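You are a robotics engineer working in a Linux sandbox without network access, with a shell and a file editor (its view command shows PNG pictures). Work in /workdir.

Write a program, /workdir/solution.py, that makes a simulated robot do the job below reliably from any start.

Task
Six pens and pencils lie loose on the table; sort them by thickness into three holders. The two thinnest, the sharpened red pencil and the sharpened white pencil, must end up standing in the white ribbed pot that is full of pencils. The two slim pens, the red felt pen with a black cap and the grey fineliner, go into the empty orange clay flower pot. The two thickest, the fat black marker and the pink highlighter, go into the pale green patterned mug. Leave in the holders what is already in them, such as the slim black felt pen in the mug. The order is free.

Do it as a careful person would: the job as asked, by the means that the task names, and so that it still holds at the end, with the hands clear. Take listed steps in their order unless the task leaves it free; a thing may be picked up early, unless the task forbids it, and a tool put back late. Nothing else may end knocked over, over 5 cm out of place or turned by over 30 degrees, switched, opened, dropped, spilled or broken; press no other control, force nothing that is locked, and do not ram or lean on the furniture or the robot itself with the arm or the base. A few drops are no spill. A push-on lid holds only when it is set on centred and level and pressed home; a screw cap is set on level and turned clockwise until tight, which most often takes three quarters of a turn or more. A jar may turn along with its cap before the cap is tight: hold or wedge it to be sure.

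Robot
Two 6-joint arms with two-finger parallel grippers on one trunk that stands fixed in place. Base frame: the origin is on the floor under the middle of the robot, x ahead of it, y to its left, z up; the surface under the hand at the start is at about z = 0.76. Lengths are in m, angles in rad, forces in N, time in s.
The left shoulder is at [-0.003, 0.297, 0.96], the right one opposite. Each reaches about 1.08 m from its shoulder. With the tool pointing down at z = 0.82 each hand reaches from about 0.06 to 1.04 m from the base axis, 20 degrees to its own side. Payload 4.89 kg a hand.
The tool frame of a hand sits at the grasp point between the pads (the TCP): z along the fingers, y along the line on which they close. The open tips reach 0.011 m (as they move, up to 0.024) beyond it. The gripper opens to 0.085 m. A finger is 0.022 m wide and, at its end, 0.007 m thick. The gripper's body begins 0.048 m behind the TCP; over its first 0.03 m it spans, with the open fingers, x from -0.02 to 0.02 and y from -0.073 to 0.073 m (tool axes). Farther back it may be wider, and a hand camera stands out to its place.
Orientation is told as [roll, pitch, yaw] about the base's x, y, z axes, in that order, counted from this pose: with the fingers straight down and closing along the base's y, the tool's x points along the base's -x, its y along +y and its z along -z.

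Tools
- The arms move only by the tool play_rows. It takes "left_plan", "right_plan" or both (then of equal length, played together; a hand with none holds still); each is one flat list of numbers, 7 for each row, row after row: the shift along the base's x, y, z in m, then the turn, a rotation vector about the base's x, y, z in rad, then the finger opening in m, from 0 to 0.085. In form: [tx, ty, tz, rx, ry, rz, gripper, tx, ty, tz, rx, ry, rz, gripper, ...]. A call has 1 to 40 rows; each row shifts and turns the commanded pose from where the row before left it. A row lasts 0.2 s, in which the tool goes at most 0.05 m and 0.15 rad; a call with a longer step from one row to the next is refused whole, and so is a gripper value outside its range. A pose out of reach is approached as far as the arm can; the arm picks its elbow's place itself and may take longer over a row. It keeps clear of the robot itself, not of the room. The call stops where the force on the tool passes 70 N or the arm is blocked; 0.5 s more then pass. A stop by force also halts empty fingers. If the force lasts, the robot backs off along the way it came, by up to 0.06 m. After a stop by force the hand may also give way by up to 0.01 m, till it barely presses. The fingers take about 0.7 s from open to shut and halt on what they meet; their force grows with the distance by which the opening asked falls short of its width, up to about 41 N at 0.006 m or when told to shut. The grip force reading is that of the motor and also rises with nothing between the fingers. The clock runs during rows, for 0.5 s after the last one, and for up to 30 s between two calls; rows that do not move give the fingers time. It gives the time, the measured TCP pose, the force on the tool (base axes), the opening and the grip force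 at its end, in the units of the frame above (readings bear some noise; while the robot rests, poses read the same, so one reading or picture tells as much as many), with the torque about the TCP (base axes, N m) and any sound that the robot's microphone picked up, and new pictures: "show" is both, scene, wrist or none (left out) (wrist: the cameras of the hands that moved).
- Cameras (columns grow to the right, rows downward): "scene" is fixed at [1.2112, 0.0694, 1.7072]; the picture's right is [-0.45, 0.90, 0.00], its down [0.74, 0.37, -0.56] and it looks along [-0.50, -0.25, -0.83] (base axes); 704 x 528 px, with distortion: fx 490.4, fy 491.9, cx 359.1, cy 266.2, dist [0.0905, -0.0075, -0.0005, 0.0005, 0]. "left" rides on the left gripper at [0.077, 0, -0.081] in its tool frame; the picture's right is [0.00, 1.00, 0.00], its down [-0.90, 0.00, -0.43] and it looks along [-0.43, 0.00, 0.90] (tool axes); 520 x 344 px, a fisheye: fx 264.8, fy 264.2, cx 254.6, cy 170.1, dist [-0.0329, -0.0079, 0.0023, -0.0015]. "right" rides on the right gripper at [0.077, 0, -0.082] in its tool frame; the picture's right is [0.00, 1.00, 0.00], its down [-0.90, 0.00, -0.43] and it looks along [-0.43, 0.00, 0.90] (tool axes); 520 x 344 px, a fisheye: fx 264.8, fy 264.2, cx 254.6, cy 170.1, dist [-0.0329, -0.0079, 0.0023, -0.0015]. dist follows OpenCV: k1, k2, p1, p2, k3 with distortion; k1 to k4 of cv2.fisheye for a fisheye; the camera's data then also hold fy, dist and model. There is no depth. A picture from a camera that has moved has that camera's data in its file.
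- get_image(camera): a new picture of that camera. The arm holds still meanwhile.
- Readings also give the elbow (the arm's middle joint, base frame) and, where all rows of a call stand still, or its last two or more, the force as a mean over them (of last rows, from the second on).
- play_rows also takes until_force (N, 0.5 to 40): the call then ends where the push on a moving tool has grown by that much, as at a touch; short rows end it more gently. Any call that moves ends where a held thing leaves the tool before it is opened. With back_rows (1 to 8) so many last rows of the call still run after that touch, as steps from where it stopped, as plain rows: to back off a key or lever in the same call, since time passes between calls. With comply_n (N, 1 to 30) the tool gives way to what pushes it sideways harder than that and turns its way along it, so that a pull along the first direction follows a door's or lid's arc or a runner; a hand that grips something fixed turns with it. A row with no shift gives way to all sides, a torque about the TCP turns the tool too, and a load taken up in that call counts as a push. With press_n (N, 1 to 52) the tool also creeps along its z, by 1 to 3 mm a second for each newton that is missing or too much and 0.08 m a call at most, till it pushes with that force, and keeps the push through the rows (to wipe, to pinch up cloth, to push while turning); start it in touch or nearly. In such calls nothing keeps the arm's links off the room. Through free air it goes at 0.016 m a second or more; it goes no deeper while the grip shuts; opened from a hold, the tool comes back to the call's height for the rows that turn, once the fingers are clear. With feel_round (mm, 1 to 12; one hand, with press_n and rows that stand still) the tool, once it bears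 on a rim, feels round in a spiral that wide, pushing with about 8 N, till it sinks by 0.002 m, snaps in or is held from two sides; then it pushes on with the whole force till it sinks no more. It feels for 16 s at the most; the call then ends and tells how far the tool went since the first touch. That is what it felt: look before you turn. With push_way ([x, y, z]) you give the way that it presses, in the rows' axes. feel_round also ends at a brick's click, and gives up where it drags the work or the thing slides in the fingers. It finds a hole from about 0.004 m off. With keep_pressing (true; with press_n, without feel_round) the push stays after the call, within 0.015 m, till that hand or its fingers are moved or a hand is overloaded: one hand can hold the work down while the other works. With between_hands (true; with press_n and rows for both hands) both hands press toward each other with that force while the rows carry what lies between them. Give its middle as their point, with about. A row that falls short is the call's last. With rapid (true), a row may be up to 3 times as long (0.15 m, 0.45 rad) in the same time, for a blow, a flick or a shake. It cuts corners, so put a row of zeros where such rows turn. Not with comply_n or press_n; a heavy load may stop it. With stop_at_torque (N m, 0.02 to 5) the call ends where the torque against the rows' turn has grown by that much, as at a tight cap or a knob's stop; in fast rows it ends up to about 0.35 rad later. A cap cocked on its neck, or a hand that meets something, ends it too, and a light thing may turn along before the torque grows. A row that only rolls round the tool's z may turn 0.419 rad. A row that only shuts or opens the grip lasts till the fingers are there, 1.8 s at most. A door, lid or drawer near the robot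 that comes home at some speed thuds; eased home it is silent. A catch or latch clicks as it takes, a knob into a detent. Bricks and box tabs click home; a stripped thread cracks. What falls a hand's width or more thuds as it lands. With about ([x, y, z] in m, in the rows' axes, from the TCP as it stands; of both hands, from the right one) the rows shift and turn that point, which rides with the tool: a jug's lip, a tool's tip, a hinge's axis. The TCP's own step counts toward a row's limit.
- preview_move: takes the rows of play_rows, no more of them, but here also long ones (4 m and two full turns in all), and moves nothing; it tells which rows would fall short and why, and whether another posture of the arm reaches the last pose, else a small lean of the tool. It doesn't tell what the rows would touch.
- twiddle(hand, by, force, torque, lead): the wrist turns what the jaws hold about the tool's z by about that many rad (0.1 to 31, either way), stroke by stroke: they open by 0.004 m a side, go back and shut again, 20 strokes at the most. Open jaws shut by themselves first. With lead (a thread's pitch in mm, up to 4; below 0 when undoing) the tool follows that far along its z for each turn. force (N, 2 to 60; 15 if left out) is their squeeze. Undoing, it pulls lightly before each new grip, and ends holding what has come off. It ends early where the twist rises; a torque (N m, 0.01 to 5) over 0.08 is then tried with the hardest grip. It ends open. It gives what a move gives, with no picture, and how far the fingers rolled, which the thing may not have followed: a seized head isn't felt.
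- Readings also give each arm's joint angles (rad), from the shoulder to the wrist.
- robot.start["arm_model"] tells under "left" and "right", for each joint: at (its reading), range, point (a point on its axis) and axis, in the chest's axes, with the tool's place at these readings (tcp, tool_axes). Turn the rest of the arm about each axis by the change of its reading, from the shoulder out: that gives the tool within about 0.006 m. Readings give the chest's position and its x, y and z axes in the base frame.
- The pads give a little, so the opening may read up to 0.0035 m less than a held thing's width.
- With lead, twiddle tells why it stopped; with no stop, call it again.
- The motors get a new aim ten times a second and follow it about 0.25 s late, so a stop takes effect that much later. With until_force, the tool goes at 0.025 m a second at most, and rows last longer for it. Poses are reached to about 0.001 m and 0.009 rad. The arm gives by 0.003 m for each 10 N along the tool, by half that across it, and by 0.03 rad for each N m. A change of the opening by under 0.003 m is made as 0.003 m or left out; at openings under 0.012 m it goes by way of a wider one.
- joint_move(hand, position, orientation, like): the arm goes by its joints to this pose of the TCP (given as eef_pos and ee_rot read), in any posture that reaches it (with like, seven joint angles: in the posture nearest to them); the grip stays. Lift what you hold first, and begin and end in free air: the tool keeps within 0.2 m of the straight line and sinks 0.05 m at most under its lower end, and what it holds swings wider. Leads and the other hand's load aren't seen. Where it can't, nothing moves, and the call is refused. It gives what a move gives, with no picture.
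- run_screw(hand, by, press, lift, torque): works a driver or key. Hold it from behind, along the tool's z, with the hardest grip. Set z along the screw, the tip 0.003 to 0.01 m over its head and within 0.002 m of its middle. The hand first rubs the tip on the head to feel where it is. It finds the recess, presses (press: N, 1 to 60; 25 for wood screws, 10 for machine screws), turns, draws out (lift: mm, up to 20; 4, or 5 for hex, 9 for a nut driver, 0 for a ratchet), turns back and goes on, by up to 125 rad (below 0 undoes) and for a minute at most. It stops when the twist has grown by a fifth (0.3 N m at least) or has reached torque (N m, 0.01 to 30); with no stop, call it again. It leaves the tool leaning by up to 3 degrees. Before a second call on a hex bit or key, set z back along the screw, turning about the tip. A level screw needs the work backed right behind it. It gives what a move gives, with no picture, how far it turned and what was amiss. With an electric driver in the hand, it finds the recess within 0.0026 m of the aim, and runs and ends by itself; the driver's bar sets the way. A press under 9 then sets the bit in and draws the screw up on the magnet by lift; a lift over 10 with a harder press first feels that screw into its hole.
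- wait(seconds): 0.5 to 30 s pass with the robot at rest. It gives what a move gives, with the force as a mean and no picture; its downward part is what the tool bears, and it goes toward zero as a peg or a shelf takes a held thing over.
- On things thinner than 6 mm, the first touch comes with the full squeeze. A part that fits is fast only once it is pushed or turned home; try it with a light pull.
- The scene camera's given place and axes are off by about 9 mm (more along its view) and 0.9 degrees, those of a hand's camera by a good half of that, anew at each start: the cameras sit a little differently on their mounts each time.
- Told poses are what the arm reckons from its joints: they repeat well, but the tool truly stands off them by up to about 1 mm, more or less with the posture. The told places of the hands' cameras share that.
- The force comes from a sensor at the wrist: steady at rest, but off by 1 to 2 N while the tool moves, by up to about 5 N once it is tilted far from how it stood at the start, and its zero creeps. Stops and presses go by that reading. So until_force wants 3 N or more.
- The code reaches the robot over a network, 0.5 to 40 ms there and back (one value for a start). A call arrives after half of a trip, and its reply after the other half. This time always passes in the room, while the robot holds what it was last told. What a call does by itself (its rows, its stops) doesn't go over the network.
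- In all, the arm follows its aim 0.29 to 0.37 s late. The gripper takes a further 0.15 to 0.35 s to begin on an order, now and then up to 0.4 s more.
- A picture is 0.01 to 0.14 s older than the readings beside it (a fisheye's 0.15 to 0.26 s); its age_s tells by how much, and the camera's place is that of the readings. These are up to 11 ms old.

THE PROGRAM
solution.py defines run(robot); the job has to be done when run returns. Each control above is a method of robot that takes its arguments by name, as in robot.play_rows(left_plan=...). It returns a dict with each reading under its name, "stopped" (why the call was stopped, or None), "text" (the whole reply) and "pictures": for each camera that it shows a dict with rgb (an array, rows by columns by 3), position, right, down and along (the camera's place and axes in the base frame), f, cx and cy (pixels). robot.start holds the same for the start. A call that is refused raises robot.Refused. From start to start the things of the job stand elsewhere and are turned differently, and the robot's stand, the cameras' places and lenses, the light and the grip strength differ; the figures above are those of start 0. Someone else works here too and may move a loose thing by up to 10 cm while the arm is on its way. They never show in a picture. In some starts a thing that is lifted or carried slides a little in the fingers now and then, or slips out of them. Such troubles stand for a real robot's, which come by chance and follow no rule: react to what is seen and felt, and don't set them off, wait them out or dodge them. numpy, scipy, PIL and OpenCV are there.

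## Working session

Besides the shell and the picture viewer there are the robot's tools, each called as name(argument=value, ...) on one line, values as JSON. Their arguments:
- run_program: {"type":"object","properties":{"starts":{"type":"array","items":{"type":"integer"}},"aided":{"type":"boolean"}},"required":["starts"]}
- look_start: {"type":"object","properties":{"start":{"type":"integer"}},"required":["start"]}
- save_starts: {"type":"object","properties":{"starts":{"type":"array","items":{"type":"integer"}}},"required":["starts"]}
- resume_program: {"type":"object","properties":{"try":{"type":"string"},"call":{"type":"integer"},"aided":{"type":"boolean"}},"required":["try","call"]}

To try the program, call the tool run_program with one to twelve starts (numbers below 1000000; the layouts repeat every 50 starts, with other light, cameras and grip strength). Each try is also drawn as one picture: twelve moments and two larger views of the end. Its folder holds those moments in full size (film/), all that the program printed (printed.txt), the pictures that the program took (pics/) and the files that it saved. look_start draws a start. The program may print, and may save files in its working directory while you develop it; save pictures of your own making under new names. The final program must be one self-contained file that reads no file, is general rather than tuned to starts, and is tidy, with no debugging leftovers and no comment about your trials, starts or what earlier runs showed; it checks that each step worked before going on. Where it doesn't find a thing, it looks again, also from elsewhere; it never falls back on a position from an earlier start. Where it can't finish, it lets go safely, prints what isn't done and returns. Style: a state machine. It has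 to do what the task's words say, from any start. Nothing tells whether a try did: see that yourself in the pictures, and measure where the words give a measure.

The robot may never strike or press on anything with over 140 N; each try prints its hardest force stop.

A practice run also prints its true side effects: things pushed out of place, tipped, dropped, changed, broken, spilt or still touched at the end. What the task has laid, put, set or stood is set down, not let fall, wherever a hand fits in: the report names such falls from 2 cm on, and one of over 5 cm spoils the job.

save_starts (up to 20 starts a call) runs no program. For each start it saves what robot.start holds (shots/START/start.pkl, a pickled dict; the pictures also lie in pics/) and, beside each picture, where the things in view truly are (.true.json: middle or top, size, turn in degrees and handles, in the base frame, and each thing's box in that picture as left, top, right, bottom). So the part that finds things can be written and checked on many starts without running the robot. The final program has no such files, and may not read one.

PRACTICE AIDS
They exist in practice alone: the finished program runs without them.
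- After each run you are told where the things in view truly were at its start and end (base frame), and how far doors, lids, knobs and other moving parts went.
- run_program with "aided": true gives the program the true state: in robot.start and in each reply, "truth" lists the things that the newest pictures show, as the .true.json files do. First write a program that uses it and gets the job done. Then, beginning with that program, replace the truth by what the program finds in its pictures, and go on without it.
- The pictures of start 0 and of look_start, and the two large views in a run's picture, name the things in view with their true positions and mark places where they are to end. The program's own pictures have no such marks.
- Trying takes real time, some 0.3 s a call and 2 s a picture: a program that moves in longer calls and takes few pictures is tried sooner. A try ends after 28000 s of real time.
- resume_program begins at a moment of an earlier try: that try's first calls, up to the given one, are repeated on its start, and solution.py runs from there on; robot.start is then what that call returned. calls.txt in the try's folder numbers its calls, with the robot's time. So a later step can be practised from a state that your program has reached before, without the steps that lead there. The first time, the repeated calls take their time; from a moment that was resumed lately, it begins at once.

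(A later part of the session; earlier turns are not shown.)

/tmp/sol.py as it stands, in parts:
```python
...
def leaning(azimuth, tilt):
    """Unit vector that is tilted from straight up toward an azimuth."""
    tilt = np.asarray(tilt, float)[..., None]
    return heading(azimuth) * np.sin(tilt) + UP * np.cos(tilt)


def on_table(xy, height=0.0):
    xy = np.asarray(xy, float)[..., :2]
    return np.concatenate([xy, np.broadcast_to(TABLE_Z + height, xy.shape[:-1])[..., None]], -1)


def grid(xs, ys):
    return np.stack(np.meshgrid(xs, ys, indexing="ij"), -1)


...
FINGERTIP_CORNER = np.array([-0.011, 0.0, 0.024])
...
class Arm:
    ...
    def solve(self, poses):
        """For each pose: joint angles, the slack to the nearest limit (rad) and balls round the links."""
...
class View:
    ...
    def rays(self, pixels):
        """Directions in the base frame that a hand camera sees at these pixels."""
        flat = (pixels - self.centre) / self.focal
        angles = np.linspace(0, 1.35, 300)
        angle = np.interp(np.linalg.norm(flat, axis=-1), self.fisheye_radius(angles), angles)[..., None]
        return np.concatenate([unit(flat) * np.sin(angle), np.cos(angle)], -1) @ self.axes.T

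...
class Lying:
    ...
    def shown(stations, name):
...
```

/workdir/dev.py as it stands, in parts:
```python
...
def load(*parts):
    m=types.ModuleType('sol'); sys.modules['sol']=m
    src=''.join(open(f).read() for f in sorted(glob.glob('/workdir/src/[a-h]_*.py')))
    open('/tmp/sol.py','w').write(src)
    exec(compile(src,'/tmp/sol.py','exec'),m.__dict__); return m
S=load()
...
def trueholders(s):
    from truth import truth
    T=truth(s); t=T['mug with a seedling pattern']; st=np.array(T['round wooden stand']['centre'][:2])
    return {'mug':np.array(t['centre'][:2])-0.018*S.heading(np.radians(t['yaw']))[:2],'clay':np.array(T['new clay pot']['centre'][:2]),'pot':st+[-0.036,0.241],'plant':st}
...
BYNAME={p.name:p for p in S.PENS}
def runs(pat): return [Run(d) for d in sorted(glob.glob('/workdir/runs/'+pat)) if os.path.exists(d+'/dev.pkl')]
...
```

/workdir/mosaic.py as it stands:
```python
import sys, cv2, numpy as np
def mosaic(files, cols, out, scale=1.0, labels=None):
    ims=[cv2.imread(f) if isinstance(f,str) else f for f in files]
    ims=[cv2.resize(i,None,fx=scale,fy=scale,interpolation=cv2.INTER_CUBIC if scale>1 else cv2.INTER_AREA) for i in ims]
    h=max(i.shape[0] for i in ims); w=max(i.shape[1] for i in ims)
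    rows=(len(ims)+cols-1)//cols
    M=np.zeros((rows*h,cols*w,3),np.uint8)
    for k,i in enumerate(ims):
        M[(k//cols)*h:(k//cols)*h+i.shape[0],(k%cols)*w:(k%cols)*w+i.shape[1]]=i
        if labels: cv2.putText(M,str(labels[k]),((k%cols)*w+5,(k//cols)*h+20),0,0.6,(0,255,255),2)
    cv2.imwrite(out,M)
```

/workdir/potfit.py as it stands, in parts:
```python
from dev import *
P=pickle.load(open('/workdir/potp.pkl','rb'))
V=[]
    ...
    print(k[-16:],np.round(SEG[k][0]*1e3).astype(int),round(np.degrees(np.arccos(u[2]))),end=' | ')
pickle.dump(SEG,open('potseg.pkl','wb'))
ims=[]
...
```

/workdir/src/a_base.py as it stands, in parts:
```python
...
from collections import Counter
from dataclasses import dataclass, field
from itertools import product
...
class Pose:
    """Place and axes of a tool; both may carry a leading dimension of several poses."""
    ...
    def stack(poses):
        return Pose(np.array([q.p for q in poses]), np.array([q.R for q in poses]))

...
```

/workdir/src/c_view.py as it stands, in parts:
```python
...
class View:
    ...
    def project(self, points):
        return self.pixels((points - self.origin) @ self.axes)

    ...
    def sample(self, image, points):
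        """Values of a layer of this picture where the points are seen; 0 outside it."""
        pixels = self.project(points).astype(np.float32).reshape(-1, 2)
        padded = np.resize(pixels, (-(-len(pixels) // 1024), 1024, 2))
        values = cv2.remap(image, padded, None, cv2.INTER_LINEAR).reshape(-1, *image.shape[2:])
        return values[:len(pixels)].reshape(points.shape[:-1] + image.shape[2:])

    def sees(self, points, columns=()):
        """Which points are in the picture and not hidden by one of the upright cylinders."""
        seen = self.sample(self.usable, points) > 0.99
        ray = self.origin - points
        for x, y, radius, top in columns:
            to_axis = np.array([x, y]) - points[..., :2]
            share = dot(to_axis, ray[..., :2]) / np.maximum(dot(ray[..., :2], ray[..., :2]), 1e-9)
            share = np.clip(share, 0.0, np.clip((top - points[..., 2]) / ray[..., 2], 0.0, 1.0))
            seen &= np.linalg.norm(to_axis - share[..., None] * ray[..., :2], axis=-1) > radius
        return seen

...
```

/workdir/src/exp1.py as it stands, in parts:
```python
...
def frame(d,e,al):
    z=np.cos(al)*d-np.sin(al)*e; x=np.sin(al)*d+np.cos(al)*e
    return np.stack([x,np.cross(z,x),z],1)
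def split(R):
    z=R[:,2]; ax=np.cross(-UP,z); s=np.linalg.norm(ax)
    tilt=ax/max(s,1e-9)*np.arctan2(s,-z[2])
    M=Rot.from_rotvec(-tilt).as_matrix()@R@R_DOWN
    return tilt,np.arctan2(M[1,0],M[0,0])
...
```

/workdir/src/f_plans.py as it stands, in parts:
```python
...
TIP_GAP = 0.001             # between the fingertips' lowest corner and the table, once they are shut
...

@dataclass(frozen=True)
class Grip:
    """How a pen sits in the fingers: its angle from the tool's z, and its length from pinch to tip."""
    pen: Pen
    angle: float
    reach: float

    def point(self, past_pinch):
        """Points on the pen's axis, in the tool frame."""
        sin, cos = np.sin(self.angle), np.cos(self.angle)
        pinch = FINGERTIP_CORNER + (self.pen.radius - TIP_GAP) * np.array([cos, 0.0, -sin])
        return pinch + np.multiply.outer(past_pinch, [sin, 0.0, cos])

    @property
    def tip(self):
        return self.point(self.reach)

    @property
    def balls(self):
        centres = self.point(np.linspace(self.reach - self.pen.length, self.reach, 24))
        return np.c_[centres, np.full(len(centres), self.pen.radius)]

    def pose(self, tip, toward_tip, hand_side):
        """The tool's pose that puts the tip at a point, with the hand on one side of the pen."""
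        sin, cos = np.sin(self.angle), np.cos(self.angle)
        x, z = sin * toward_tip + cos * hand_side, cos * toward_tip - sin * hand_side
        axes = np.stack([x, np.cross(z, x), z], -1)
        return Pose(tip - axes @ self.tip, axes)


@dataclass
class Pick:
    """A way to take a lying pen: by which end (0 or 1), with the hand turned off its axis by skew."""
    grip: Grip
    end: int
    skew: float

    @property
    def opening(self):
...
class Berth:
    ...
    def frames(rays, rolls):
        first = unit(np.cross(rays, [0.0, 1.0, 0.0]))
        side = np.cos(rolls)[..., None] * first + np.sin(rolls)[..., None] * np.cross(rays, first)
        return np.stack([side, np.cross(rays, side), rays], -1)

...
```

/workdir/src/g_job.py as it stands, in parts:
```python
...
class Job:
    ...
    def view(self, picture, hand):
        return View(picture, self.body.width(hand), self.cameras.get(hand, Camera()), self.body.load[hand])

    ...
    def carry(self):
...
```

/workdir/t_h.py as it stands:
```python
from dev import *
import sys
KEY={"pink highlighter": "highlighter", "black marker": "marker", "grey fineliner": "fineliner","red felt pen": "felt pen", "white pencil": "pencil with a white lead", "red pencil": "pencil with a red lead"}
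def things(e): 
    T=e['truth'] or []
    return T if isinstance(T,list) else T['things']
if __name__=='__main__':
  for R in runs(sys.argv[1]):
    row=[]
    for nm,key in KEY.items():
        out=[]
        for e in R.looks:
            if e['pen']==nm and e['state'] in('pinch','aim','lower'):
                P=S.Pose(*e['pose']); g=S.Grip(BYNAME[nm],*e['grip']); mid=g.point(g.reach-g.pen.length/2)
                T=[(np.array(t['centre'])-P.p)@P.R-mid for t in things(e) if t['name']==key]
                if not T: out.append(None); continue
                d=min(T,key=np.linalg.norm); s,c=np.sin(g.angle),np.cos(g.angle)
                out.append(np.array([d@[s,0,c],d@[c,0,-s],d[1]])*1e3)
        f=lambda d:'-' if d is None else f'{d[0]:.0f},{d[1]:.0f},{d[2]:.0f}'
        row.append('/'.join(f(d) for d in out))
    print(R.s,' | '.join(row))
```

```bash
cd /workdir; python - <<'E'
p='src/f_plans.py'; s=open(p).read()
a=s.index('@dataclass(frozen=True)\nclass Grip'); b=s.index('@dataclass\nclass Pick')
s=s[:a]+'''@dataclass(frozen=True)
class Grip:
    """How a pen sits in the fingers; for a search the numbers may be arrays."""
    pen: Pen
    angle: float            # from the tool's z toward its x
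    reach: float            # from the pinch to the end that goes first, the tip
    slant: float = 0.0      # out of the plane of the pads

    @property
    def axes(self):
        """Toward the tip, toward the camera's side of the pen, and across it; in the tool frame."""
        angle, slant = np.broadcast_arrays(self.angle, self.slant)
        along = np.stack([np.sin(angle) * np.cos(slant), np.sin(slant), np.cos(angle) * np.cos(slant)], -1)
        side = np.stack([np.cos(angle), np.zeros_like(angle), -np.sin(angle)], -1)
        return along, side, np.cross(along, side)

    def point(self, from_tip):
        """Points on the pen's axis, in the tool frame."""
        along, side, _ = self.axes
        past_pinch = np.asarray(self.reach - from_tip)[..., None]
        return FINGERTIP_CORNER + (self.pen.radius - TIP_GAP) * side + past_pinch * along

    @property
    def tip(self):
        return self.point(0.0)

    @property
    def balls(self):
        centres = self.point(np.linspace(0.0, self.pen.length, 24))
        return np.c_[centres, np.full(len(centres), self.pen.radius)]

    def pose(self, tip, toward_tip, hand_side):
        """The tool's pose that puts the tip at a point, with the hand on one side of the pen."""
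        turn = np.stack([toward_tip, hand_side, np.cross(toward_tip, hand_side)], -1) @ np.array(self.axes)
        return Pose(tip - turn @ self.tip, turn)


'''+s[b:]
open(p,'w').write(s)
open('src/g_held.py','w').write('''# ---------------------------------------------------------------------------------- the pen in the fingers

SHADE_WEIGHTS = np.array([1.0, 3.0, 3.0], np.float32)


def fit_slant(view, pose, grip):
    """Turns a grip sideways until both edges of the pen lie on edges in the picture."""
    slants, offsets = (part.reshape(-1, 1) for part in np.meshgrid(np.arange(-0.16, 0.16, 0.003),
                                                                   np.arange(-0.002, 0.0021, 0.0004)))
    trial = replace(grip, slant=slants)
    middles = trial.point(np.linspace(0.018, max(grip.reach - 0.026, 0.03), 30))
    steps = []
    for side in (-1, 1):
        inner, outer = (view.sample(view.shades, pose.carry(middles + (offsets + side * y)[..., None] * [0, 1, 0]))
                        for y in (grip.pen.radius - 0.001, grip.pen.radius + 0.001))
        steps.append(np.tanh(np.linalg.norm((inner - outer) * SHADE_WEIGHTS, axis=-1) / 2).mean(1))
    score = np.sqrt(steps[0] * steps[1])
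    best = score > 0.97 * score.max()
    return replace(grip, slant=float(np.mean(slants[best] + offsets[best] / grip.reach)))


class Likeness:
    """The colours along a freshly taken pen, by which it is found again if it shifts in the fingers."""

    def __init__(self, view, pose, grip):
        self.stations = np.arange(0.002, grip.pen.length - 0.001, 0.001)
        self.shades = self.along(view, pose, grip)[0]

    def along(self, view, pose, grip):
        """The shades seen at the stations of a pen so gripped, and how many pixels each one spans."""
        middles = grip.point(self.stations)
        lanes = [pose.carry(middles + [0.0, k * grip.pen.radius, 0.0]) for k in (-0.5, 0.0, 0.5)]
        spans = np.linalg.norm(np.gradient(view.project(lanes[1]), axis=-2), axis=-1)
        return np.mean([view.sample(view.shades, lane) for lane in lanes], 0), spans * view.frames(lanes[1])

    def refit(self, view, pose, grip):
        """The grip that matches a new picture best, and the share of the pen that matches (0 to 1)."""
        for degrees, metres in ((np.arange(-70, 36, 2.0), np.arange(-0.03, 0.03, 0.002)),
                                (np.arange(-2, 2.1, 0.25), np.arange(-0.002, 0.0021, 0.0005))):
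            grip = fit_slant(view, pose, grip)
            turns, slides = (part.reshape(-1, 1) for part in np.meshgrid(np.radians(degrees), metres))
            shades, spans = self.along(view, pose, replace(grip, angle=grip.angle + turns, reach=grip.reach + slides))
            change = shades - self.shades
            change[..., 0] -= np.clip(np.median(change[..., 0], axis=1, keepdims=True), -0.9, 0.4)
            allowed = np.abs(self.shades) * [0.0, 0.35, 0.35] + [0.6, 0.1, 0.1]
            match = np.exp(-0.5 * np.sum((change / allowed) ** 2, -1))
            score = np.sum((match - 0.4) * spans, 1) - np.hypot(turns / 0.15, slides / 0.003)[:, 0]
            i = score.argmax()
            grip = replace(grip, angle=grip.angle + turns[i, 0], reach=grip.reach + slides[i, 0])
        return grip, np.average(match[i], weights=spans[i] + 1e-9)


''')
import os; os.rename('src/g_job.py','src/h_job.py')
p='src/a_base.py'; s=open(p).read(); s=s.replace('import dataclass, field','import dataclass, field, replace'); open(p,'w').write(s)
p='src/c_view.py'; s=open(p).read()
s=s.replace('''    def sees(self, points, columns=()):''','''    def frames(self, points):
        """Which points fall inside the picture, whatever hides them."""
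        return (np.abs(self.project(points) - self.centre) < self.centre - 3).all(-1)

    def sees(self, points, columns=()):''')
open(p,'w').write(s)
E
cat > t_held.py <<'E'
from dev import *
from t_h import things,KEY
import sys
from dataclasses import replace
def truemid(e,pen):
    P=S.Pose(*e['pose']); g=S.Grip(pen,*e['grip']); mid=g.point(pen.length/2)
    return min([(np.array(t['centre'])-P.p)@P.R for t in things(e) if t['name']==KEY[pen.name]],key=lambda d:np.linalg.norm(d-mid))
for pen in S.PENS:
    row=[];E=[];t0=time.time();rec=[]
    for R in runs(sys.argv[1]):
        e0=[e for e in R.looks if e['state']=='pinch' and e['pen']==pen.name][1]; g=S.Grip(pen,*e0['grip']); v=R.view(e0); P=S.Pose(*e0['pose'])
        g0=S.fit_slant(v,P,g); L=S.Likeness(v,P,g0)
        e=[e for e in R.looks if e['state']=='aim' and e['pen']==pen.name][0]; v=R.view(e); P=S.Pose(*e['pose'])
        g1,m=L.refit(v,P,g0)
        g2,m2=L.refit(v,P,replace(g0,angle=g0.angle+np.radians(21),reach=g0.reach-0.007))
        row.append(f"{np.degrees(g1.angle-g0.angle):.1f},{(g1.reach-g0.reach)*1e3:.1f},{m:.2f}"); rec.append(f"{np.degrees(g2.angle-g0.angle):.0f},{(g2.reach-g0.reach)*1e3:.0f}")
        if e['truth']:
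            t=truemid(e,pen); cap={'pink highlighter':.013,'black marker':.014,'grey fineliner':.004,'red felt pen':.006}.get(pen.name,0)
            E.append([(np.array(x.axes)@(t-x.point(pen.length/2+cap)))[1:]*1e3 for x in (g,g1)])
    print(pen.name,f'{time.time()-t0:.1f}s',' '.join(row)); print('   from wrong prior',' '.join(rec))
    if E: E=np.array(E); print('   mid err nominal mean/sd/max',np.round([E[:,0].mean(0),E[:,0].std(0),np.abs(E[:,0]).max(0)],1).tolist(),' fitted',np.round([E[:,1].mean(0),E[:,1].std(0),np.abs(E[:,1]).max(0)],1).tolist())
E
python t_held.py '009*'
```

```text
pink highlighter 2.2s 3.8,0.5,0.89 3.3,0.0,0.77 -19.5,2.0,0.65 -0.5,1.0,0.72 -5.0,2.0,0.79 1.8,2.0,0.78 0.5,0.0,0.77 2.8,-1.0,0.91 -1.8,4.0,0.80 -2.5,6.5,0.71
   from wrong prior -3,-0 3,0 -19,2 1,1 -1,3 -5,1 1,0 3,-1 -9,3 -20,4
   mid err nominal mean/sd/max [[0.1, 0.6], [0.5, 0.7], [0.8, 1.7]]  fitted [[0.6, 0.2], [2.2, 0.5], [6.8, 0.9]]
black marker 2.7s 0.2,0.5,0.71 -1.3,2.5,0.62 2.2,-2.0,0.71 3.8,-0.5,0.82 2.0,3.0,0.74 1.5,0.0,0.63 3.8,0.0,0.86 2.5,-2.0,0.88 4.2,2.0,0.55 3.5,-2.5,0.87
   from wrong prior -5,1 -4,5 3,-2 4,-0 -1,8 -2,6 4,-1 -1,-1 -13,9 3,-2
   mid err nominal mean/sd/max [[-0.3, 0.2], [0.5, 0.8], [1.1, 1.2]]  fitted [[-1.4, 0.3], [0.7, 0.6], [2.5, 1.1]]
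grey fineliner 2.8s 2.5,3.5,0.90 -1.8,2.0,0.91 0.5,0.0,0.85 -0.2,2.0,0.83 0.7,3.5,0.90 0.7,0.5,0.94 -1.8,0.0,0.89 -1.3,2.5,0.91 1.0,0.5,0.92 0.0,1.0,0.95
   from wrong prior 3,4 -2,3 1,-1 -1,3 1,4 1,0 -3,1 -1,2 1,1 0,1
   mid err nominal mean/sd/max [[-1.0, -0.2], [0.3, 0.5], [1.6, 1.0]]  fitted [[-1.0, 0.0], [0.8, 0.4], [2.5, 0.6]]
red felt pen 2.8s -1.3,2.0,0.76 -6.5,1.5,0.58 -2.5,1.0,0.52 -7.0,7.5,0.69 -3.8,4.0,0.63 -4.2,4.0,0.70 -2.5,1.5,0.84 -0.7,0.0,0.87 -16.5,6.0,0.53 -7.8,6.5,0.61
   from wrong prior 1,0 -13,2 -3,1 -6,7 -4,4 -3,3 -2,2 -1,1 -15,6 -9,-1
   mid err nominal mean/sd/max [[-0.8, 0.1], [0.5, 0.6], [1.5, 1.0]]  fitted [[2.5, -0.0], [2.6, 0.4], [9.0, 0.7]]
white pencil 2.9s 2.5,2.0,0.81 -3.5,2.0,0.76 4.2,4.0,0.74 14.0,1.0,0.39 1.0,-0.5,0.86 -30.0,1.5,0.72 -0.5,4.0,0.84 -1.3,4.0,0.79 1.0,-0.5,0.82 -30.0,0.5,0.78
   from wrong prior -10,1 -3,2 -8,4 -45,-2 -27,-1 -31,2 -0,4 -1,4 3,-2 -3,2
   mid err nominal mean/sd/max [[-1.0, -1.7], [0.8, 1.7], [2.9, 5.6]]  fitted [[1.4, -2.1], [9.9, 2.2], [19.7, 8.4]]
red pencil 3.5s -0.2,0.5,0.68 -1.8,1.0,0.72 0.5,0.0,0.72 0.5,0.0,0.73 -1.8,1.5,0.72 0.2,0.0,0.75 0.0,0.5,0.59 21.8,0.0,0.62 -0.7,4.0,0.60 0.0,0.0,0.70
   from wrong prior 9,1 13,2 1,-0 1,0 5,2 -1,3 0,1 19,1 -13,4 0,0
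   mid err nominal mean/sd/max [[-0.8, -1.3], [0.8, 1.7], [2.5, 5.4]]  fitted [[-2.5, -1.3], [6.2, 0.9], [20.7, 2.4]]
```

run_program(starts=[121,2222,30323,424,500525,627,728,9829], aided=true)

```text
start 121: the program ran to its end; ended at 347 s after 197 calls; force stops 0; side effects: none; picture: runs/011_start121/film.png
truly, at the start (base frame, m): pencil with a red lead middle [0.6, 0.164, 0.764], turned -50.0 degrees; pencil pot top [0.849, 0.238, 0.767], turned -90.0 degrees; round wooden stand middle [0.885, -0.003, 0.787], turned -90.0 degrees; pencil with a white lead middle [0.364, 0.065, 0.763], turned 163.0 degrees; marker middle [0.414, -0.25, 0.767], turned -90.0 degrees; mug with a seedling pattern middle [1.031, -0.208, 0.809], turned -7.0 degrees; highlighter middle [0.394, -0.38, 0.768], turned -90.0 degrees; felt pen middle [0.405, 0.0, 0.765], turned -90.0 degrees; new clay pot middle [0.698, -0.297, 0.81], turned -88.0 degrees; fineliner middle [0.335, -0.12, 0.764], turned -90.0 degrees; front left viola flower middle [0.829, 0.002, 0.978], turned -90.0 degrees; mount board card middle [0.515, -0.36, 0.761], turned -87.0 degrees; lowest front viola flower middle [0.818, -0.019, 0.958], turned -90.0 degrees; high middle viola flower middle [0.862, -0.02, 1.011], turned -90.0 degrees; right-hand viola flower middle [0.849, -0.058, 0.99], turned -90.0 degrees; marker cap middle [0.363, -0.25, 0.768], turned -90.0 degrees
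truly, at the end (base frame, m): pencil with a red lead middle [0.851, 0.275, 0.83], turned -136.0 degrees; pencil pot top [0.849, 0.238, 0.767], turned -90.0 degrees; round wooden stand middle [0.885, -0.003, 0.787], turned -90.0 degrees; pencil with a white lead middle [0.864, 0.269, 0.822], turned 37.0 degrees; marker middle [1.018, -0.217, 0.844], turned -15.0 degrees; mug with a seedling pattern middle [1.031, -0.208, 0.809], turned -7.0 degrees; highlighter middle [1.017, -0.199, 0.828], turned -30.0 degrees; felt pen middle [0.718, -0.322, 0.831], turned -149.0 degrees; new clay pot middle [0.698, -0.297, 0.81], turned -88.0 degrees; fineliner middle [0.703, -0.273, 0.827], turned -14.0 degrees; rubber mallet middle [0.32, -0.591, 0.779], turned -90.0 degrees; claw hammer middle [0.351, 0.725, 0.773], turned -90.0 degrees; rubber stamp middle [0.5, -0.65, 0.799], turned -90.0 degrees; ink pad middle [0.505, -0.557, 0.766], turned 0.0 degrees; ink pad lid middle [0.505, -0.483, 0.762], turned to 180.0 degrees (shut 0.0, open 180.0); twig plant label middle [0.612, 0.548, 0.766], turned -158.0 degrees
truly, parts that move: ink pad lid turns from 0 (shut) to 180 (open) degrees: 180 at the start, 180 to 180 on the way, 180 at the end; front left nail slides from 0 (shut) to 20 (open) mm: 0 at the start, 0 to 0 on the way, 0 at the end; back left nail slides from 0 (shut) to 20 (open) mm: 0 at the start, 0 to 0 on the way, 0 at the end
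states 57 tries [1, 1, 1, 1, 1, 1]

start 2222: the program ran to its end; ended at 363 s after 198 calls; force stops 0; side effects: none; picture: runs/011_start2222/film.png
truly, at the start (base frame, m): pencil with a red lead middle [0.538, 0.41, 0.764], turned 130.0 degrees; pencil pot top [0.899, 0.288, 0.767], turned -90.0 degrees; round wooden stand middle [0.935, 0.047, 0.787], turned -90.0 degrees; pencil with a white lead middle [0.717, 0.336, 0.763], turned -126.0 degrees; marker middle [0.464, -0.2, 0.767], turned -90.0 degrees; mug with a seedling pattern middle [1.037, -0.186, 0.809], turned -142.0 degrees; highlighter middle [0.444, -0.33, 0.768], turned -90.0 degrees; felt pen middle [0.455, 0.05, 0.765], turned -90.0 degrees; new clay pot middle [0.787, -0.194, 0.81], turned 121.0 degrees; fineliner middle [0.385, -0.07, 0.764], turned -90.0 degrees; mount board card middle [0.565, -0.31, 0.761], turned -87.0 degrees; marker cap middle [0.413, -0.2, 0.768], turned -90.0 degrees; highlighter cap middle [0.409, -0.33, 0.768], turned -90.0 degrees; ink pad lid middle [0.555, -0.433, 0.762], turned to 180.0 degrees (shut 0.0, open 180.0); scribbled paper sheet middle [0.619, -0.034, 0.76], its own corners [[0.539, 0.066, 0.76], [0.551, -0.143, 0.76], [0.699, -0.135, 0.76], [0.687, 0.075, 0.76]], 100% lying open; right-hand viola flower middle [0.899, -0.008, 0.99], turned -90.0 degrees
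truly, at the end (base frame, m): pencil with a red lead middle [0.909, 0.323, 0.83], turned -145.0 degrees; pencil pot top [0.899, 0.288, 0.767], turned -90.0 degrees; round wooden stand middle [0.935, 0.047, 0.787], turned -90.0 degrees; pencil with a white lead middle [0.923, 0.323, 0.829], turned -141.0 degrees; marker middle [1.059, -0.184, 0.832], turned -133.0 degrees; mug with a seedling pattern middle [1.037, -0.186, 0.809], turned -142.0 degrees; highlighter middle [1.075, -0.175, 0.827], turned -60.0 degrees; new clay pot middle [0.787, -0.194, 0.81], turned 121.0 degrees; fineliner middle [0.768, -0.198, 0.816], turned -60.0 degrees; rubber mallet middle [0.37, -0.541, 0.779], turned -90.0 degrees; claw hammer middle [0.401, 0.775, 0.773], turned -90.0 degrees; rubber stamp middle [0.55, -0.6, 0.799], turned -90.0 degrees; ink pad middle [0.555, -0.507, 0.766], turned 0.0 degrees; ink pad lid middle [0.555, -0.433, 0.762], turned to 180.0 degrees (shut 0.0, open 180.0)
truly, parts that move: ink pad lid turns from 0 (shut) to 180 (open) degrees: 180 at the start, 180 to 180 on the way, 180 at the end; front left nail slides from 0 (shut) to 20 (open) mm: 0 at the start, 0 to 0 on the way, 0 at the end; back left nail slides from 0 (shut) to 20 (open) mm: 0 at the start, 0 to 0 on the way, 0 at the end
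states 57 tries [1, 1, 1, 1, 1, 1]

start 30323: the program ran to its end; ended at 369 s after 198 calls; force stops 0; side effects: none; picture: runs/011_start30323/film.png
truly, at the start (base frame, m): pencil with a red lead middle [0.53, 0.184, 0.764], turned -31.0 degrees; pencil pot top [0.849, 0.288, 0.767], turned -90.0 degrees; round wooden stand middle [0.885, 0.047, 0.787], turned -90.0 degrees; pencil with a white lead middle [0.383, 0.255, 0.763], turned -96.0 degrees; marker middle [0.414, -0.2, 0.767], turned -90.0 degrees; mug with a seedling pattern middle [0.961, -0.151, 0.809], turned 38.0 degrees; highlighter middle [0.394, -0.33, 0.768], turned -90.0 degrees; felt pen middle [0.405, 0.05, 0.765], turned -90.0 degrees; new clay pot middle [0.801, -0.346, 0.81], turned -55.0 degrees; fineliner middle [0.335, -0.07, 0.764], turned -90.0 degrees; front left viola flower middle [0.829, 0.051, 0.978], turned -90.0 degrees; lowest front viola flower middle [0.818, 0.031, 0.958], turned -90.0 degrees; high middle viola flower middle [0.862, 0.03, 1.011], turned -90.0 degrees; mount board card middle [0.515, -0.31, 0.761], turned -87.0 degrees; right-hand viola flower middle [0.849, -0.008, 0.99], turned -90.0 degrees; ink pad lid middle [0.505, -0.433, 0.762], turned to 180.0 degrees (shut 0.0, open 180.0)
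truly, at the end (base frame, m): pencil with a red lead middle [0.847, 0.337, 0.849], turned -89.0 degrees; pencil pot top [0.849, 0.288, 0.767], turned -90.0 degrees; round wooden stand middle [0.885, 0.047, 0.787], turned -90.0 degrees; pencil with a white lead middle [0.863, 0.326, 0.828], turned -82.0 degrees; marker middle [0.955, -0.151, 0.833], turned -2.0 degrees; mug with a seedling pattern middle [0.961, -0.151, 0.809], turned 38.0 degrees; highlighter middle [0.97, -0.163, 0.827], turned -43.0 degrees; felt pen middle [0.795, -0.372, 0.828], turned 152.0 degrees; new clay pot middle [0.801, -0.346, 0.81], turned -55.0 degrees; fineliner middle [0.806, -0.322, 0.827], turned -30.0 degrees; rubber mallet middle [0.32, -0.541, 0.779], turned -90.0 degrees; claw hammer middle [0.351, 0.775, 0.773], turned -90.0 degrees; rubber stamp middle [0.5, -0.6, 0.799], turned -90.0 degrees; ink pad middle [0.505, -0.507, 0.766], turned 0.0 degrees; ink pad lid middle [0.505, -0.433, 0.762], turned to 180.0 degrees (shut 0.0, open 180.0); twig plant label middle [0.613, 0.597, 0.766], turned -158.0 degrees
truly, parts that move: ink pad lid turns from 0 (shut) to 180 (open) degrees: 180 at the start, 180 to 180 on the way, 180 at the end; front left nail slides from 0 (shut) to 20 (open) mm: 0 at the start, 0 to 0 on the way, 0 at the end
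states 57 tries [1, 1, 1, 1, 1, 1]

start 424: the program ran to its end; ended at 342 s after 197 calls; force stops 0; side effects: none; picture: runs/011_start424/film.png
truly, at the start (base frame, m): pencil with a red lead middle [0.709, 0.136, 0.764], turned -100.0 degrees; pencil pot top [0.849, 0.338, 0.767], turned -90.0 degrees; round wooden stand middle [0.885, 0.097, 0.787], turned -90.0 degrees; pencil with a white lead middle [0.448, 0.237, 0.763], turned -31.0 degrees; marker middle [0.414, -0.15, 0.767], turned -90.0 degrees; mug with a seedling pattern middle [0.885, -0.113, 0.809], turned -33.0 degrees; highlighter middle [0.394, -0.28, 0.768], turned -90.0 degrees; felt pen middle [0.405, 0.1, 0.765], turned -90.0 degrees; new clay pot middle [0.722, -0.283, 0.81], turned -19.0 degrees; fineliner middle [0.335, -0.02, 0.764], turned -90.0 degrees; front left viola flower middle [0.829, 0.101, 0.978], turned -90.0 degrees; mount board card middle [0.515, -0.26, 0.761], turned -87.0 degrees; pencil with a black lead middle [0.812, 0.318, 0.834], turned 9.0 degrees; lowest front viola flower middle [0.818, 0.081, 0.958], turned -90.0 degrees; pencil with a dark grey lead middle [0.814, 0.327, 0.825], turned 13.0 degrees; ink pad lid middle [0.505, -0.383, 0.762], turned to 180.0 degrees (shut 0.0, open 180.0)
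truly, at the end (base frame, m): pencil with a red lead middle [0.859, 0.383, 0.842], turned 64.0 degrees; pencil pot top [0.849, 0.338, 0.767], turned -90.0 degrees; round wooden stand middle [0.885, 0.097, 0.787], turned -90.0 degrees; pencil with a white lead middle [0.864, 0.377, 0.829], turned 66.0 degrees; marker middle [0.895, -0.102, 0.844], turned -103.0 degrees; mug with a seedling pattern middle [0.885, -0.113, 0.809], turned -33.0 degrees; felt pen middle [0.718, -0.253, 0.83], turned 16.0 degrees; new clay pot middle [0.722, -0.283, 0.81], turned -19.0 degrees; fineliner middle [0.7, -0.29, 0.826], turned 118.0 degrees; rubber mallet middle [0.32, -0.491, 0.779], turned -90.0 degrees; rubber stamp middle [0.5, -0.55, 0.799], turned -90.0 degrees; claw hammer middle [0.351, 0.825, 0.773], turned -90.0 degrees; ink pad middle [0.505, -0.457, 0.766], turned 0.0 degrees; twig plant label middle [0.613, 0.647, 0.766], turned -158.0 degrees; ink pad lid middle [0.505, -0.383, 0.762], turned to 180.0 degrees (shut 0.0, open 180.0); shavings tray middle [0.55, -0.82, 0.79], turned -90.0 degrees
truly, parts that move: ink pad lid turns from 0 (shut) to 180 (open) degrees: 180 at the start, 180 to 180 on the way, 180 at the end
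states 57 tries [1, 1, 1, 1, 1, 1]

start 500525: the program ran to its end; ended at 347 s after 195 calls; force stops 0; side effects: none; picture: runs/011_start500525/film.png
truly, at the start (base frame, m): pencil with a red lead middle [0.443, 0.463, 0.764], turned -126.0 degrees; pencil pot top [0.849, 0.288, 0.767], turned -90.0 degrees; round wooden stand middle [0.885, 0.047, 0.787], turned -90.0 degrees; pencil with a white lead middle [0.688, 0.125, 0.763], turned 116.0 degrees; marker middle [0.414, -0.2, 0.767], turned -90.0 degrees; mug with a seedling pattern middle [0.965, -0.212, 0.809], turned -85.0 degrees; highlighter middle [0.394, -0.33, 0.768], turned -90.0 degrees; felt pen middle [0.405, 0.05, 0.765], turned -90.0 degrees; new clay pot middle [0.653, -0.523, 0.81], turned 130.0 degrees; fineliner middle [0.335, -0.07, 0.764], turned -90.0 degrees; front left viola flower middle [0.829, 0.051, 0.978], turned -90.0 degrees; lowest front viola flower middle [0.818, 0.031, 0.958], turned -90.0 degrees; high middle viola flower middle [0.862, 0.03, 1.011], turned -90.0 degrees; mount board card middle [0.515, -0.31, 0.761], turned -87.0 degrees; right-hand viola flower middle [0.849, -0.008, 0.99], turned -90.0 degrees; highlighter cap middle [0.359, -0.33, 0.768], turned -90.0 degrees
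truly, at the end (base frame, m): pencil with a red lead middle [0.845, 0.335, 0.843], turned -92.0 degrees; pencil pot top [0.849, 0.288, 0.767], turned -90.0 degrees; round wooden stand middle [0.885, 0.047, 0.787], turned -90.0 degrees; pencil with a white lead middle [0.863, 0.327, 0.829], turned 73.0 degrees; marker middle [0.985, -0.215, 0.844], turned -132.0 degrees; mug with a seedling pattern middle [0.965, -0.212, 0.809], turned -85.0 degrees; highlighter middle [0.965, -0.192, 0.828], turned -13.0 degrees; felt pen middle [0.621, -0.534, 0.831], turned 113.0 degrees; new clay pot middle [0.653, -0.523, 0.81], turned 130.0 degrees; fineliner middle [0.657, -0.546, 0.826], turned -168.0 degrees; rubber mallet middle [0.32, -0.541, 0.779], turned -90.0 degrees; claw hammer middle [0.351, 0.775, 0.773], turned -90.0 degrees; rubber stamp middle [0.5, -0.6, 0.799], turned -90.0 degrees; ink pad middle [0.505, -0.507, 0.766], turned 0.0 degrees; ink pad lid middle [0.505, -0.433, 0.762], turned to 180.0 degrees (shut 0.0, open 180.0); twig plant label middle [0.613, 0.597, 0.766], turned -158.0 degrees
truly, parts that move: ink pad lid turns from 0 (shut) to 180 (open) degrees: 180 at the start, 180 to 180 on the way, 180 at the end; front left nail slides from 0 (shut) to 20 (open) mm: 0 at the start, 0 to 0 on the way, 0 at the end; back left nail slides from 0 (shut) to 20 (open) mm: 0 at the start, 0 to 0 on the way, 0 at the end; kitchen scale tare button slides from 0 (shut) to 2 (open) mm: -0 at the start, -0 to -0 on the way, -0 at the end
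states 57 tries [1, 1, 1, 1, 1, 1]

start 627: the program ran to its end; ended at 322 s after 195 calls; force stops 0; side effects: pencil violet was pushed out of place; picture: runs/011_start627/film.png
truly, at the start (base frame, m): pencil with a red lead middle [0.61, 0.323, 0.764], turned -83.0 degrees; pencil pot top [0.899, 0.338, 0.767], turned -90.0 degrees; round wooden stand middle [0.935, 0.097, 0.787], turned -90.0 degrees; pencil with a white lead middle [0.376, 0.243, 0.763], turned -151.0 degrees; marker middle [0.464, -0.15, 0.767], turned -90.0 degrees; mug with a seedling pattern middle [0.791, -0.122, 0.809], turned 168.0 degrees; highlighter middle [0.444, -0.28, 0.768], turned -90.0 degrees; felt pen middle [0.455, 0.1, 0.765], turned -90.0 degrees; new clay pot middle [0.747, -0.364, 0.81], turned 13.0 degrees; fineliner middle [0.385, -0.02, 0.764], turned -90.0 degrees; felt pen cap middle [0.407, 0.1, 0.765], turned -90.0 degrees; front left viola flower middle [0.879, 0.102, 0.978], turned -90.0 degrees; scribbled paper sheet middle [0.619, 0.016, 0.76], its own corners [[0.539, 0.116, 0.76], [0.551, -0.093, 0.76], [0.699, -0.085, 0.76], [0.687, 0.125, 0.76]], 100% lying open; lowest front viola flower middle [0.868, 0.081, 0.958], turned -90.0 degrees; mount board card middle [0.565, -0.26, 0.761], turned -87.0 degrees; marker cap middle [0.413, -0.15, 0.768], turned -90.0 degrees
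truly, at the end (base frame, m): pencil with a red lead middle [0.897, 0.387, 0.851], turned 81.0 degrees; pencil pot top [0.899, 0.338, 0.767], turned -90.0 degrees; round wooden stand middle [0.935, 0.097, 0.787], turned -90.0 degrees; pencil with a white lead middle [0.918, 0.374, 0.828], turned -101.0 degrees; marker middle [0.812, -0.106, 0.844], turned -151.0 degrees; mug with a seedling pattern middle [0.791, -0.122, 0.809], turned 168.0 degrees; highlighter middle [0.818, -0.134, 0.808], turned -97.0 degrees; felt pen middle [0.764, -0.362, 0.833], turned -89.0 degrees; new clay pot middle [0.747, -0.364, 0.81], turned 13.0 degrees; fineliner middle [0.722, -0.369, 0.827], turned 105.0 degrees; rubber mallet middle [0.37, -0.491, 0.779], turned -90.0 degrees; claw hammer middle [0.401, 0.825, 0.773], turned -90.0 degrees; rubber stamp middle [0.55, -0.55, 0.799], turned -90.0 degrees; ink pad middle [0.555, -0.457, 0.766], turned 0.0 degrees
truly, parts that move: ink pad lid turns from 0 (shut) to 180 (open) degrees: 180 at the start, 180 to 180 on the way, 180 at the end
states 57 tries [1, 1, 1, 1, 1, 1]

start 728: the program ran to its end; ended at 356 s after 196 calls; force stops 0; side effects: none; picture: runs/011_start728/film.png
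truly, at the start (base frame, m): pencil with a red lead middle [0.46, 0.481, 0.764], turned -1.0 degrees; pencil pot top [0.849, 0.288, 0.767], turned -90.0 degrees; round wooden stand middle [0.885, 0.047, 0.787], turned -90.0 degrees; pencil with a white lead middle [0.415, 0.219, 0.763], turned -145.0 degrees; marker middle [0.414, -0.2, 0.767], turned -90.0 degrees; mug with a seedling pattern middle [0.846, -0.182, 0.809], turned -130.0 degrees; highlighter middle [0.394, -0.33, 0.768], turned -90.0 degrees; felt pen middle [0.405, 0.05, 0.765], turned -90.0 degrees; new clay pot middle [0.663, -0.39, 0.81], turned -178.0 degrees; fineliner middle [0.335, -0.07, 0.764], turned -90.0 degrees; front left viola flower middle [0.829, 0.051, 0.978], turned -90.0 degrees; lowest front viola flower middle [0.818, 0.031, 0.958], turned -90.0 degrees; mount board card middle [0.515, -0.31, 0.761], turned -87.0 degrees; pencil with a black lead middle [0.812, 0.268, 0.834], turned 9.0 degrees; high middle viola flower middle [0.862, 0.03, 1.011], turned -90.0 degrees; pencil with a dark grey lead middle [0.814, 0.277, 0.825], turned 13.0 degrees
truly, at the end (base frame, m): pencil with a red lead middle [0.852, 0.335, 0.843], turned 73.0 degrees; pencil pot top [0.849, 0.288, 0.767], turned -90.0 degrees; round wooden stand middle [0.885, 0.047, 0.787], turned -90.0 degrees; pencil with a white lead middle [0.864, 0.308, 0.817], turned -149.0 degrees; marker middle [0.871, -0.179, 0.844], turned 15.0 degrees; mug with a seedling pattern middle [0.846, -0.182, 0.809], turned -130.0 degrees; felt pen middle [0.645, -0.412, 0.829], turned -179.0 degrees; new clay pot middle [0.663, -0.39, 0.81], turned -178.0 degrees; fineliner middle [0.636, -0.395, 0.829], turned 104.0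 degrees; rubber mallet middle [0.32, -0.541, 0.779], turned -90.0 degrees; claw hammer middle [0.351, 0.775, 0.773], turned -90.0 degrees; rubber stamp middle [0.5, -0.6, 0.799], turned -90.0 degrees; ink pad middle [0.505, -0.507, 0.766], turned 0.0 degrees; ink pad lid middle [0.505, -0.433, 0.762], turned to 180.0 degrees (shut 0.0, open 180.0); twig plant label middle [0.626, 0.673, 0.765], turned 169.0 degrees
truly, parts that move: ink pad lid turns from 0 (shut) to 180 (open) degrees: 180 at the start, 180 to 180 on the way, 180 at the end
states 57 tries [1, 1, 1, 1, 1, 1]

start 9829: the program ran to its end; ended at 349 s after 196 calls; force stops 0; side effects: none; picture: runs/011_start9829/film.png
truly, at the start (base frame, m): pencil with a red lead middle [0.769, 0.458, 0.764], turned -129.0 degrees; pencil pot top [0.899, 0.288, 0.767], turned -90.0 degrees; round wooden stand middle [0.935, 0.047, 0.787], turned -90.0 degrees; pencil with a white lead middle [0.427, 0.435, 0.763], turned 97.0 degrees; marker middle [0.464, -0.2, 0.767], turned -90.0 degrees; mug with a seedling pattern middle [0.967, -0.154, 0.809], turned 153.0 degrees; highlighter middle [0.444, -0.33, 0.768], turned -90.0 degrees; felt pen middle [0.455, 0.05, 0.765], turned -90.0 degrees; new clay pot middle [0.802, -0.18, 0.81], turned 19.0 degrees; fineliner middle [0.385, -0.07, 0.764], turned -90.0 degrees; pencil with a sky blue lead middle [0.87, 0.324, 0.843], turned 131.0 degrees; pencil with a violet lead middle [0.877, 0.328, 0.842], turned 112.0 degrees; pencil with a black lead middle [0.862, 0.268, 0.834], turned 9.0 degrees; pencil with a dark grey lead middle [0.864, 0.277, 0.825], turned 13.0 degrees; marker cap middle [0.413, -0.2, 0.768], turned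 -90.0 degrees; pencil with a light blue lead middle [0.872, 0.308, 0.827], turned 167.0 degrees
truly, at the end (base frame, m): pencil with a red lead middle [0.918, 0.317, 0.829], turned 18.0 degrees; pencil pot top [0.899, 0.288, 0.767], turned -90.0 degrees; round wooden stand middle [0.935, 0.047, 0.787], turned -90.0 degrees; pencil with a white lead middle [0.914, 0.31, 0.816], turned -165.0 degrees; marker middle [0.967, -0.172, 0.844], turned -30.0 degrees; mug with a seedling pattern middle [0.967, -0.154, 0.809], turned 153.0 degrees; highlighter middle [0.999, -0.146, 0.826], turned -45.0 degrees; felt pen middle [0.817, -0.199, 0.827], turned -148.0 degrees; new clay pot middle [0.802, -0.18, 0.81], turned 19.0 degrees; rubber mallet middle [0.37, -0.541, 0.779], turned -90.0 degrees; claw hammer middle [0.401, 0.775, 0.773], turned -90.0 degrees; rubber stamp middle [0.55, -0.6, 0.799], turned -90.0 degrees; ink pad middle [0.555, -0.507, 0.766], turned 0.0 degrees; ink pad lid middle [0.555, -0.433, 0.762], turned to 180.0 degrees (shut 0.0, open 180.0)
truly, parts that move: ink pad lid turns from 0 (shut) to 180 (open) degrees: 180 at the start, 180 to 180 on the way, 180 at the end; front left nail slides from 0 (shut) to 20 (open) mm: 0 at the start, 0 to 0 on the way, 0 at the end
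states 57 tries [1, 1, 1, 1, 1, 1]
```

```bash
cd /workdir; cat > t_pot.py <<'E'
from dev import *
from t_h import things,KEY
import sys
P=pickle.load(open('potp.pkl','rb')); SEG=pickle.load(open('potseg.pkl','rb'))
def segdist(a,b,c,d):
    s=np.linspace(0,1,90)[:,None]; D=np.linalg.norm((a+s*(b-a))[:,None]-(c+s*(d-c))[None],axis=-1); i=np.unravel_index(D.argmin(),D.shape); return D.min(),(a+s[i[0]]*(b-a))[2]
if __name__=='__main__':
  for R in [R for a in sys.argv[1:] for R in runs(a)]:
    o=S.on_table(trueholders(R.s%50)['pot']); out=[]; last={}
    for nm in('white pencil','red pencil'):
        L=[e for e in R.looks if e['state']=='lower' and e['pen']==nm]
        if not L: continue
        b=L[0]; up=b['berth'][2]; g=S.Grip(BYNAME[nm],*b['grip']); Pq=S.Pose(*b['berth'][:2]); tip=Pq.carry(g.tip[None])[0]-o
        mv={}
        for c in R.calls:
            if c['truth'] and b['n']-4<=c['n']<=b['n']+16:
                for t in things(c):
                    if t['name'] in P:
                        d=np.linalg.norm(np.array(t['centre'])-o-P[t['name']][0][0])*1e3
                        if d>2.5 and abs(d-last.get(t['name'],0))>2.5: mv.setdefault(t['name'].replace('pencil','').replace(' with a','').replace('lead','').replace('graphite','').strip(),[]).append(f"{d:.0f}@{c['n']-b['n']}"); last[t['name']]=d
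        D=min((*segdist(tip,tip+up*0.19,*SEG[k]),k) for k in SEG)
        fin=[t for c in R.calls if c['truth'] for t in things(c) if t['name']==KEY[nm]]
        tilt=np.degrees(np.arccos(np.clip((fin[-1]['centre'][2]-0.7665)/(g.pen.length/2),0,1))) if fin else -1
        out.append(f"{nm[0]} ({tip[0]*1e3:.0f},{tip[1]*1e3:.0f}) t{np.degrees(np.arccos(up[2])):.0f} a{np.degrees(np.arctan2(up[1],up[0])):.0f} gap{D[0]*1e3-7:.0f} end{tilt:.0f} "+' '.join(k+':'+','.join(v) for k,v in mv.items()))
    print(R.s,' | '.join(out))
E
python t_pot.py '009*' '011*'; python t_h.py '011*' | python -c "
import sys,re
for l in sys.stdin:
    s,r=l.split(' ',1); o=[]
    for p in r.split('|'):
        v=[[float(x) for x in q.split(',')] for q in p.strip().split('/') if q!='-']
        o.append('%d'%max(max(abs(a-b) for a,b in zip(x,v[0])) for x in v))
    print(s,o)"
```

```text
1 w (-4,20) t14 a60 gap-1 end43  | r (-16,18) t19 a60 gap-4 end45 
10 w (12,21) t14 a80 gap-0 end20  | r (-6,17) t19 a80 gap-5 end28 green:3@-1
11 w (9,22) t14 a80 gap1 end46  | r (-10,28) t14 a80 gap-5 end16 violet:11@-2,23@-1 sky blue:10@-2,17@-1 green:14@-2,27@-1 grey:3@-1 light blue:6@-1
12 w (9,22) t14 a80 gap1 end20  | r (-7,17) t19 a80 gap-5 end45 violet:3@-2 green:4@-2 sky blue:4@-1
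3 w (0,25) t14 a40 gap4 end43  | r (-10,8) t24 a80 gap-3 end46 green:3@2 grey:10@3 brown:4@3
5 w (6,16) t19 a60 gap-2 end20  | r (-10,20) t19 a60 gap-3 end30 
6 w (-7,23) t19 a40 gap-1 end35 grey:10@2 brown:4@2 | r (-12,19) t19 a60 gap-4 end45 sky blue:3@-1,6@2
7 w (1,25) t14 a60 gap1 end28 grey:10@2 brown:4@2 | r (-11,20) t19 a60 gap-3 end33 
8 w (5,13) t19 a80 gap-4 end25  | r (11,17) t14 a80 gap-4 end22 
9 w (2,14) t19 a60 gap-3 end25  | r (-22,11) t24 a60 gap-5 end44 violet:12@-1 green:17@-1 sky blue:12@-1
121 w (-8,22) t19 a40 gap-1 end33  | r (-19,12) t24 a60 gap-5 end44 violet:11@-1 green:15@-1 sky blue:9@-1
2222 w (-3,18) t19 a60 gap-2 end20  | r (-6,22) t14 a80 gap-2 end44 
30323 w (13,21) t14 a80 gap-0 end22  | r (-7,26) t14 a80 gap-5 end20 green:22@-1 violet:14@-1 sky blue:14@-1 light blue:3@1
424 w (4,22) t14 a60 gap4 end20  | r (-8,15) t19 a80 gap-6 end31 
500525 w (5,23) t14 a60 gap4 end20  | r (-7,15) t19 a80 gap-6 end30 violet:11@-1 green:16@-1 sky blue:10@-1
627 w (14,21) t14 a80 gap-0 end22  | r (-6,25) t14 a80 gap-4 end16 violet:6@-2,27@-1 green:7@-2,28@-1 sky blue:5@-2,19@-1 n orange:4@-1 light blue:8@12
728 w (1,24) t14 a60 gap3 end41  | r (-11,8) t24 a80 gap-3 end30 violet:11@-2,16@-1 sky blue:10@-2,15@-1 green:15@-2,20@-1 grey:10@-1 brown:3@-1 n orange:6@-1 light blue:9@-1 charcoal:3@2 slate grey:5@6
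9829 w (-7,23) t19 a40 gap-0 end42 grey:10@2 brown:4@2 | r (-10,19) t19 a60 gap-4 end45 sky blue:5@-1,8@2 grey:13@-1 brown:7@-1 eight-b:4@3
121 ['1', '3', '1', '1', '2', '1']
2222 ['1', '1', '1', '1', '1', '1']
30323 ['1', '1', '1', '1', '2', '3']
424 ['1', '2', '1', '1', '2', '1']
500525 ['1', '1', '1', '1', '2', '1']
627 ['1', '1', '1', '1', '1', '1']
728 ['1', '1', '1', '1', '1', '1']
9829 ['1', '1', '1', '1', '1', '1']
```

```bash
cd /workdir; cat > t_x.py <<'E'
from dev import *
SEG=pickle.load(open('potseg.pkl','rb'))
R=runs('009_start8')[0]; L=[e for e in R.looks if e['state']=='choose' and e['pen']=='white pencil'][:3]; V=[R.view(e) for e in L]; o=S.on_table(L[0]['stands']['white ribbed pot'])
o2=S.on_table([e for e in R.looks if e['state']=='aim' and e['pen']=='white pencil'][0]['stands']['white ribbed pot'])
def tri(px):
    A=0;b=0
    for v,p in zip(V,px):
        c=v.project(o+0.07*S.UP); r=v.rays(np.array(p)/2-109.5+c); M=np.eye(3)-np.outer(r,r); A=A+M; b=b+M@v.origin
    return np.linalg.solve(A,b)-o2
yt=tri([(390,259),(25,217),(67,194)]); yf=tri([(200,233),(272,167),(255,190)]); bt=tri([(125,365),(347,125),(358,90)])
print(np.round(yt*1e3),np.round(yf*1e3),np.linalg.norm(yt-yf),np.round(bt*1e3))
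for nm,px in dict(green=[(295,118),(175,378),(147,360)],violet=[(297,115),(172,380),(160,363)],sky=[(263,85),(212,420),(246,392)],grey=[(386,222),(52,277),(91,247)],brown=[(390,262),(60,247),(60,192)]).items(): print(nm,np.round(tri(px)*1e3),[np.round(b*1e3) for k,(a,b) in SEG.items() if ('a '+nm) in k])
SEG['yellow']=(yf,yt); SEG['black2']=(np.array([0,-.02,.007]),bt); pickle.dump(SEG,open('potseg2.pkl','wb'))
pts=np.concatenate([a+np.linspace(0,1,100)[:,None]*(b-a) for a,b in SEG.values()])
from scipy.spatial import cKDTree
T=cKDTree(pts)
F=S.grid(np.arange(-.04,.041,.002),np.arange(-.04,.041,.002)).reshape(-1,2); F=np.c_[F,np.full(len(F),.007)]; F=F[np.hypot(F[:,0],F[:,1])<.04]
res=[]
for az in range(0,360,10):
  for t in range(0,25,3):
    u=S.leaning(np.radians(az),np.radians(t)); ln=F[:,None]+np.arange(0.002,0.19,.004)[:,None]*u
    d=T.query(ln)[0].min(1)-.007; r=F+u*.072/u[2]; d=np.minimum(d,.05-.0035-np.hypot(r[:,0],r[:,1]))
    res+=[(x,*f[:2]*1e3,az,t) for x,f in zip(d,F) if x>0.001]
res=np.array(sorted(res,reverse=True)); res[:,0]*=1e3; shown=[]
for r in res:
    if all(np.hypot(*(r[1:3]-q[1:3]))>7 or np.linalg.norm(S.leaning(*np.radians(r[3:]))-S.leaning(*np.radians(q[3:])))>0.17 for q in shown): shown.append(r)
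print(np.round(shown[:22],1))
E
python t_x.py
```

```text
[ 69.  33. 124.] [ -1. -17.  35.] 0.12394553353535744 [-24. -72. 119.]
green [-15.  67. 130.] [array([-26.,  51., 149.])]
violet [-16.  67. 132.] [array([-29.,  50., 158.])]
sky [-44.  59. 152.] [array([-50.,  56., 158.])]
grey [ 43.  45. 138.] [array([ 33.,  36., 140.])]
brown [ 56.  31. 138.] [array([ 48.,  22., 140.])]
[[  7.9   2.   32.  190.    9. ]
 [  7.5  -2.   38.  270.   12. ]
 [  6.9   2.   32.  280.    6. ]
 [  6.7  -2.   34.  320.   18. ]
 [  6.5   8.   28.  170.   12. ]
 [  6.2   8.   28.  350.    3. ]
 [  6.1  -2.   28.   10.    9. ]
 [  5.9   0.   38.  290.   21. ]
 [  5.9   4.   30.  330.   15. ]
 [  5.7   4.   38.  220.   18. ]
 [  5.7  16.   26.   90.    6. ]
 [  5.6  16.   26.  160.   12. ]
 [  5.2  10.   30.  230.    9. ]
 [  5.1   6.   34.  280.   18. ]
 [  5.1  14.   28.  300.   12. ]
 [  5.    0.   26.  110.    6. ]
 [  5.   18.   26.  220.    6. ]
 [  4.9  18.   26.  180.   21. ]
 [  4.8  -4.   36.  230.    3. ]
 [  4.7  10.   -2.  190.   24. ]
 [  4.7   4.   24.   50.   12. ]
 [  4.7  10.   30.  190.   21. ]]
```

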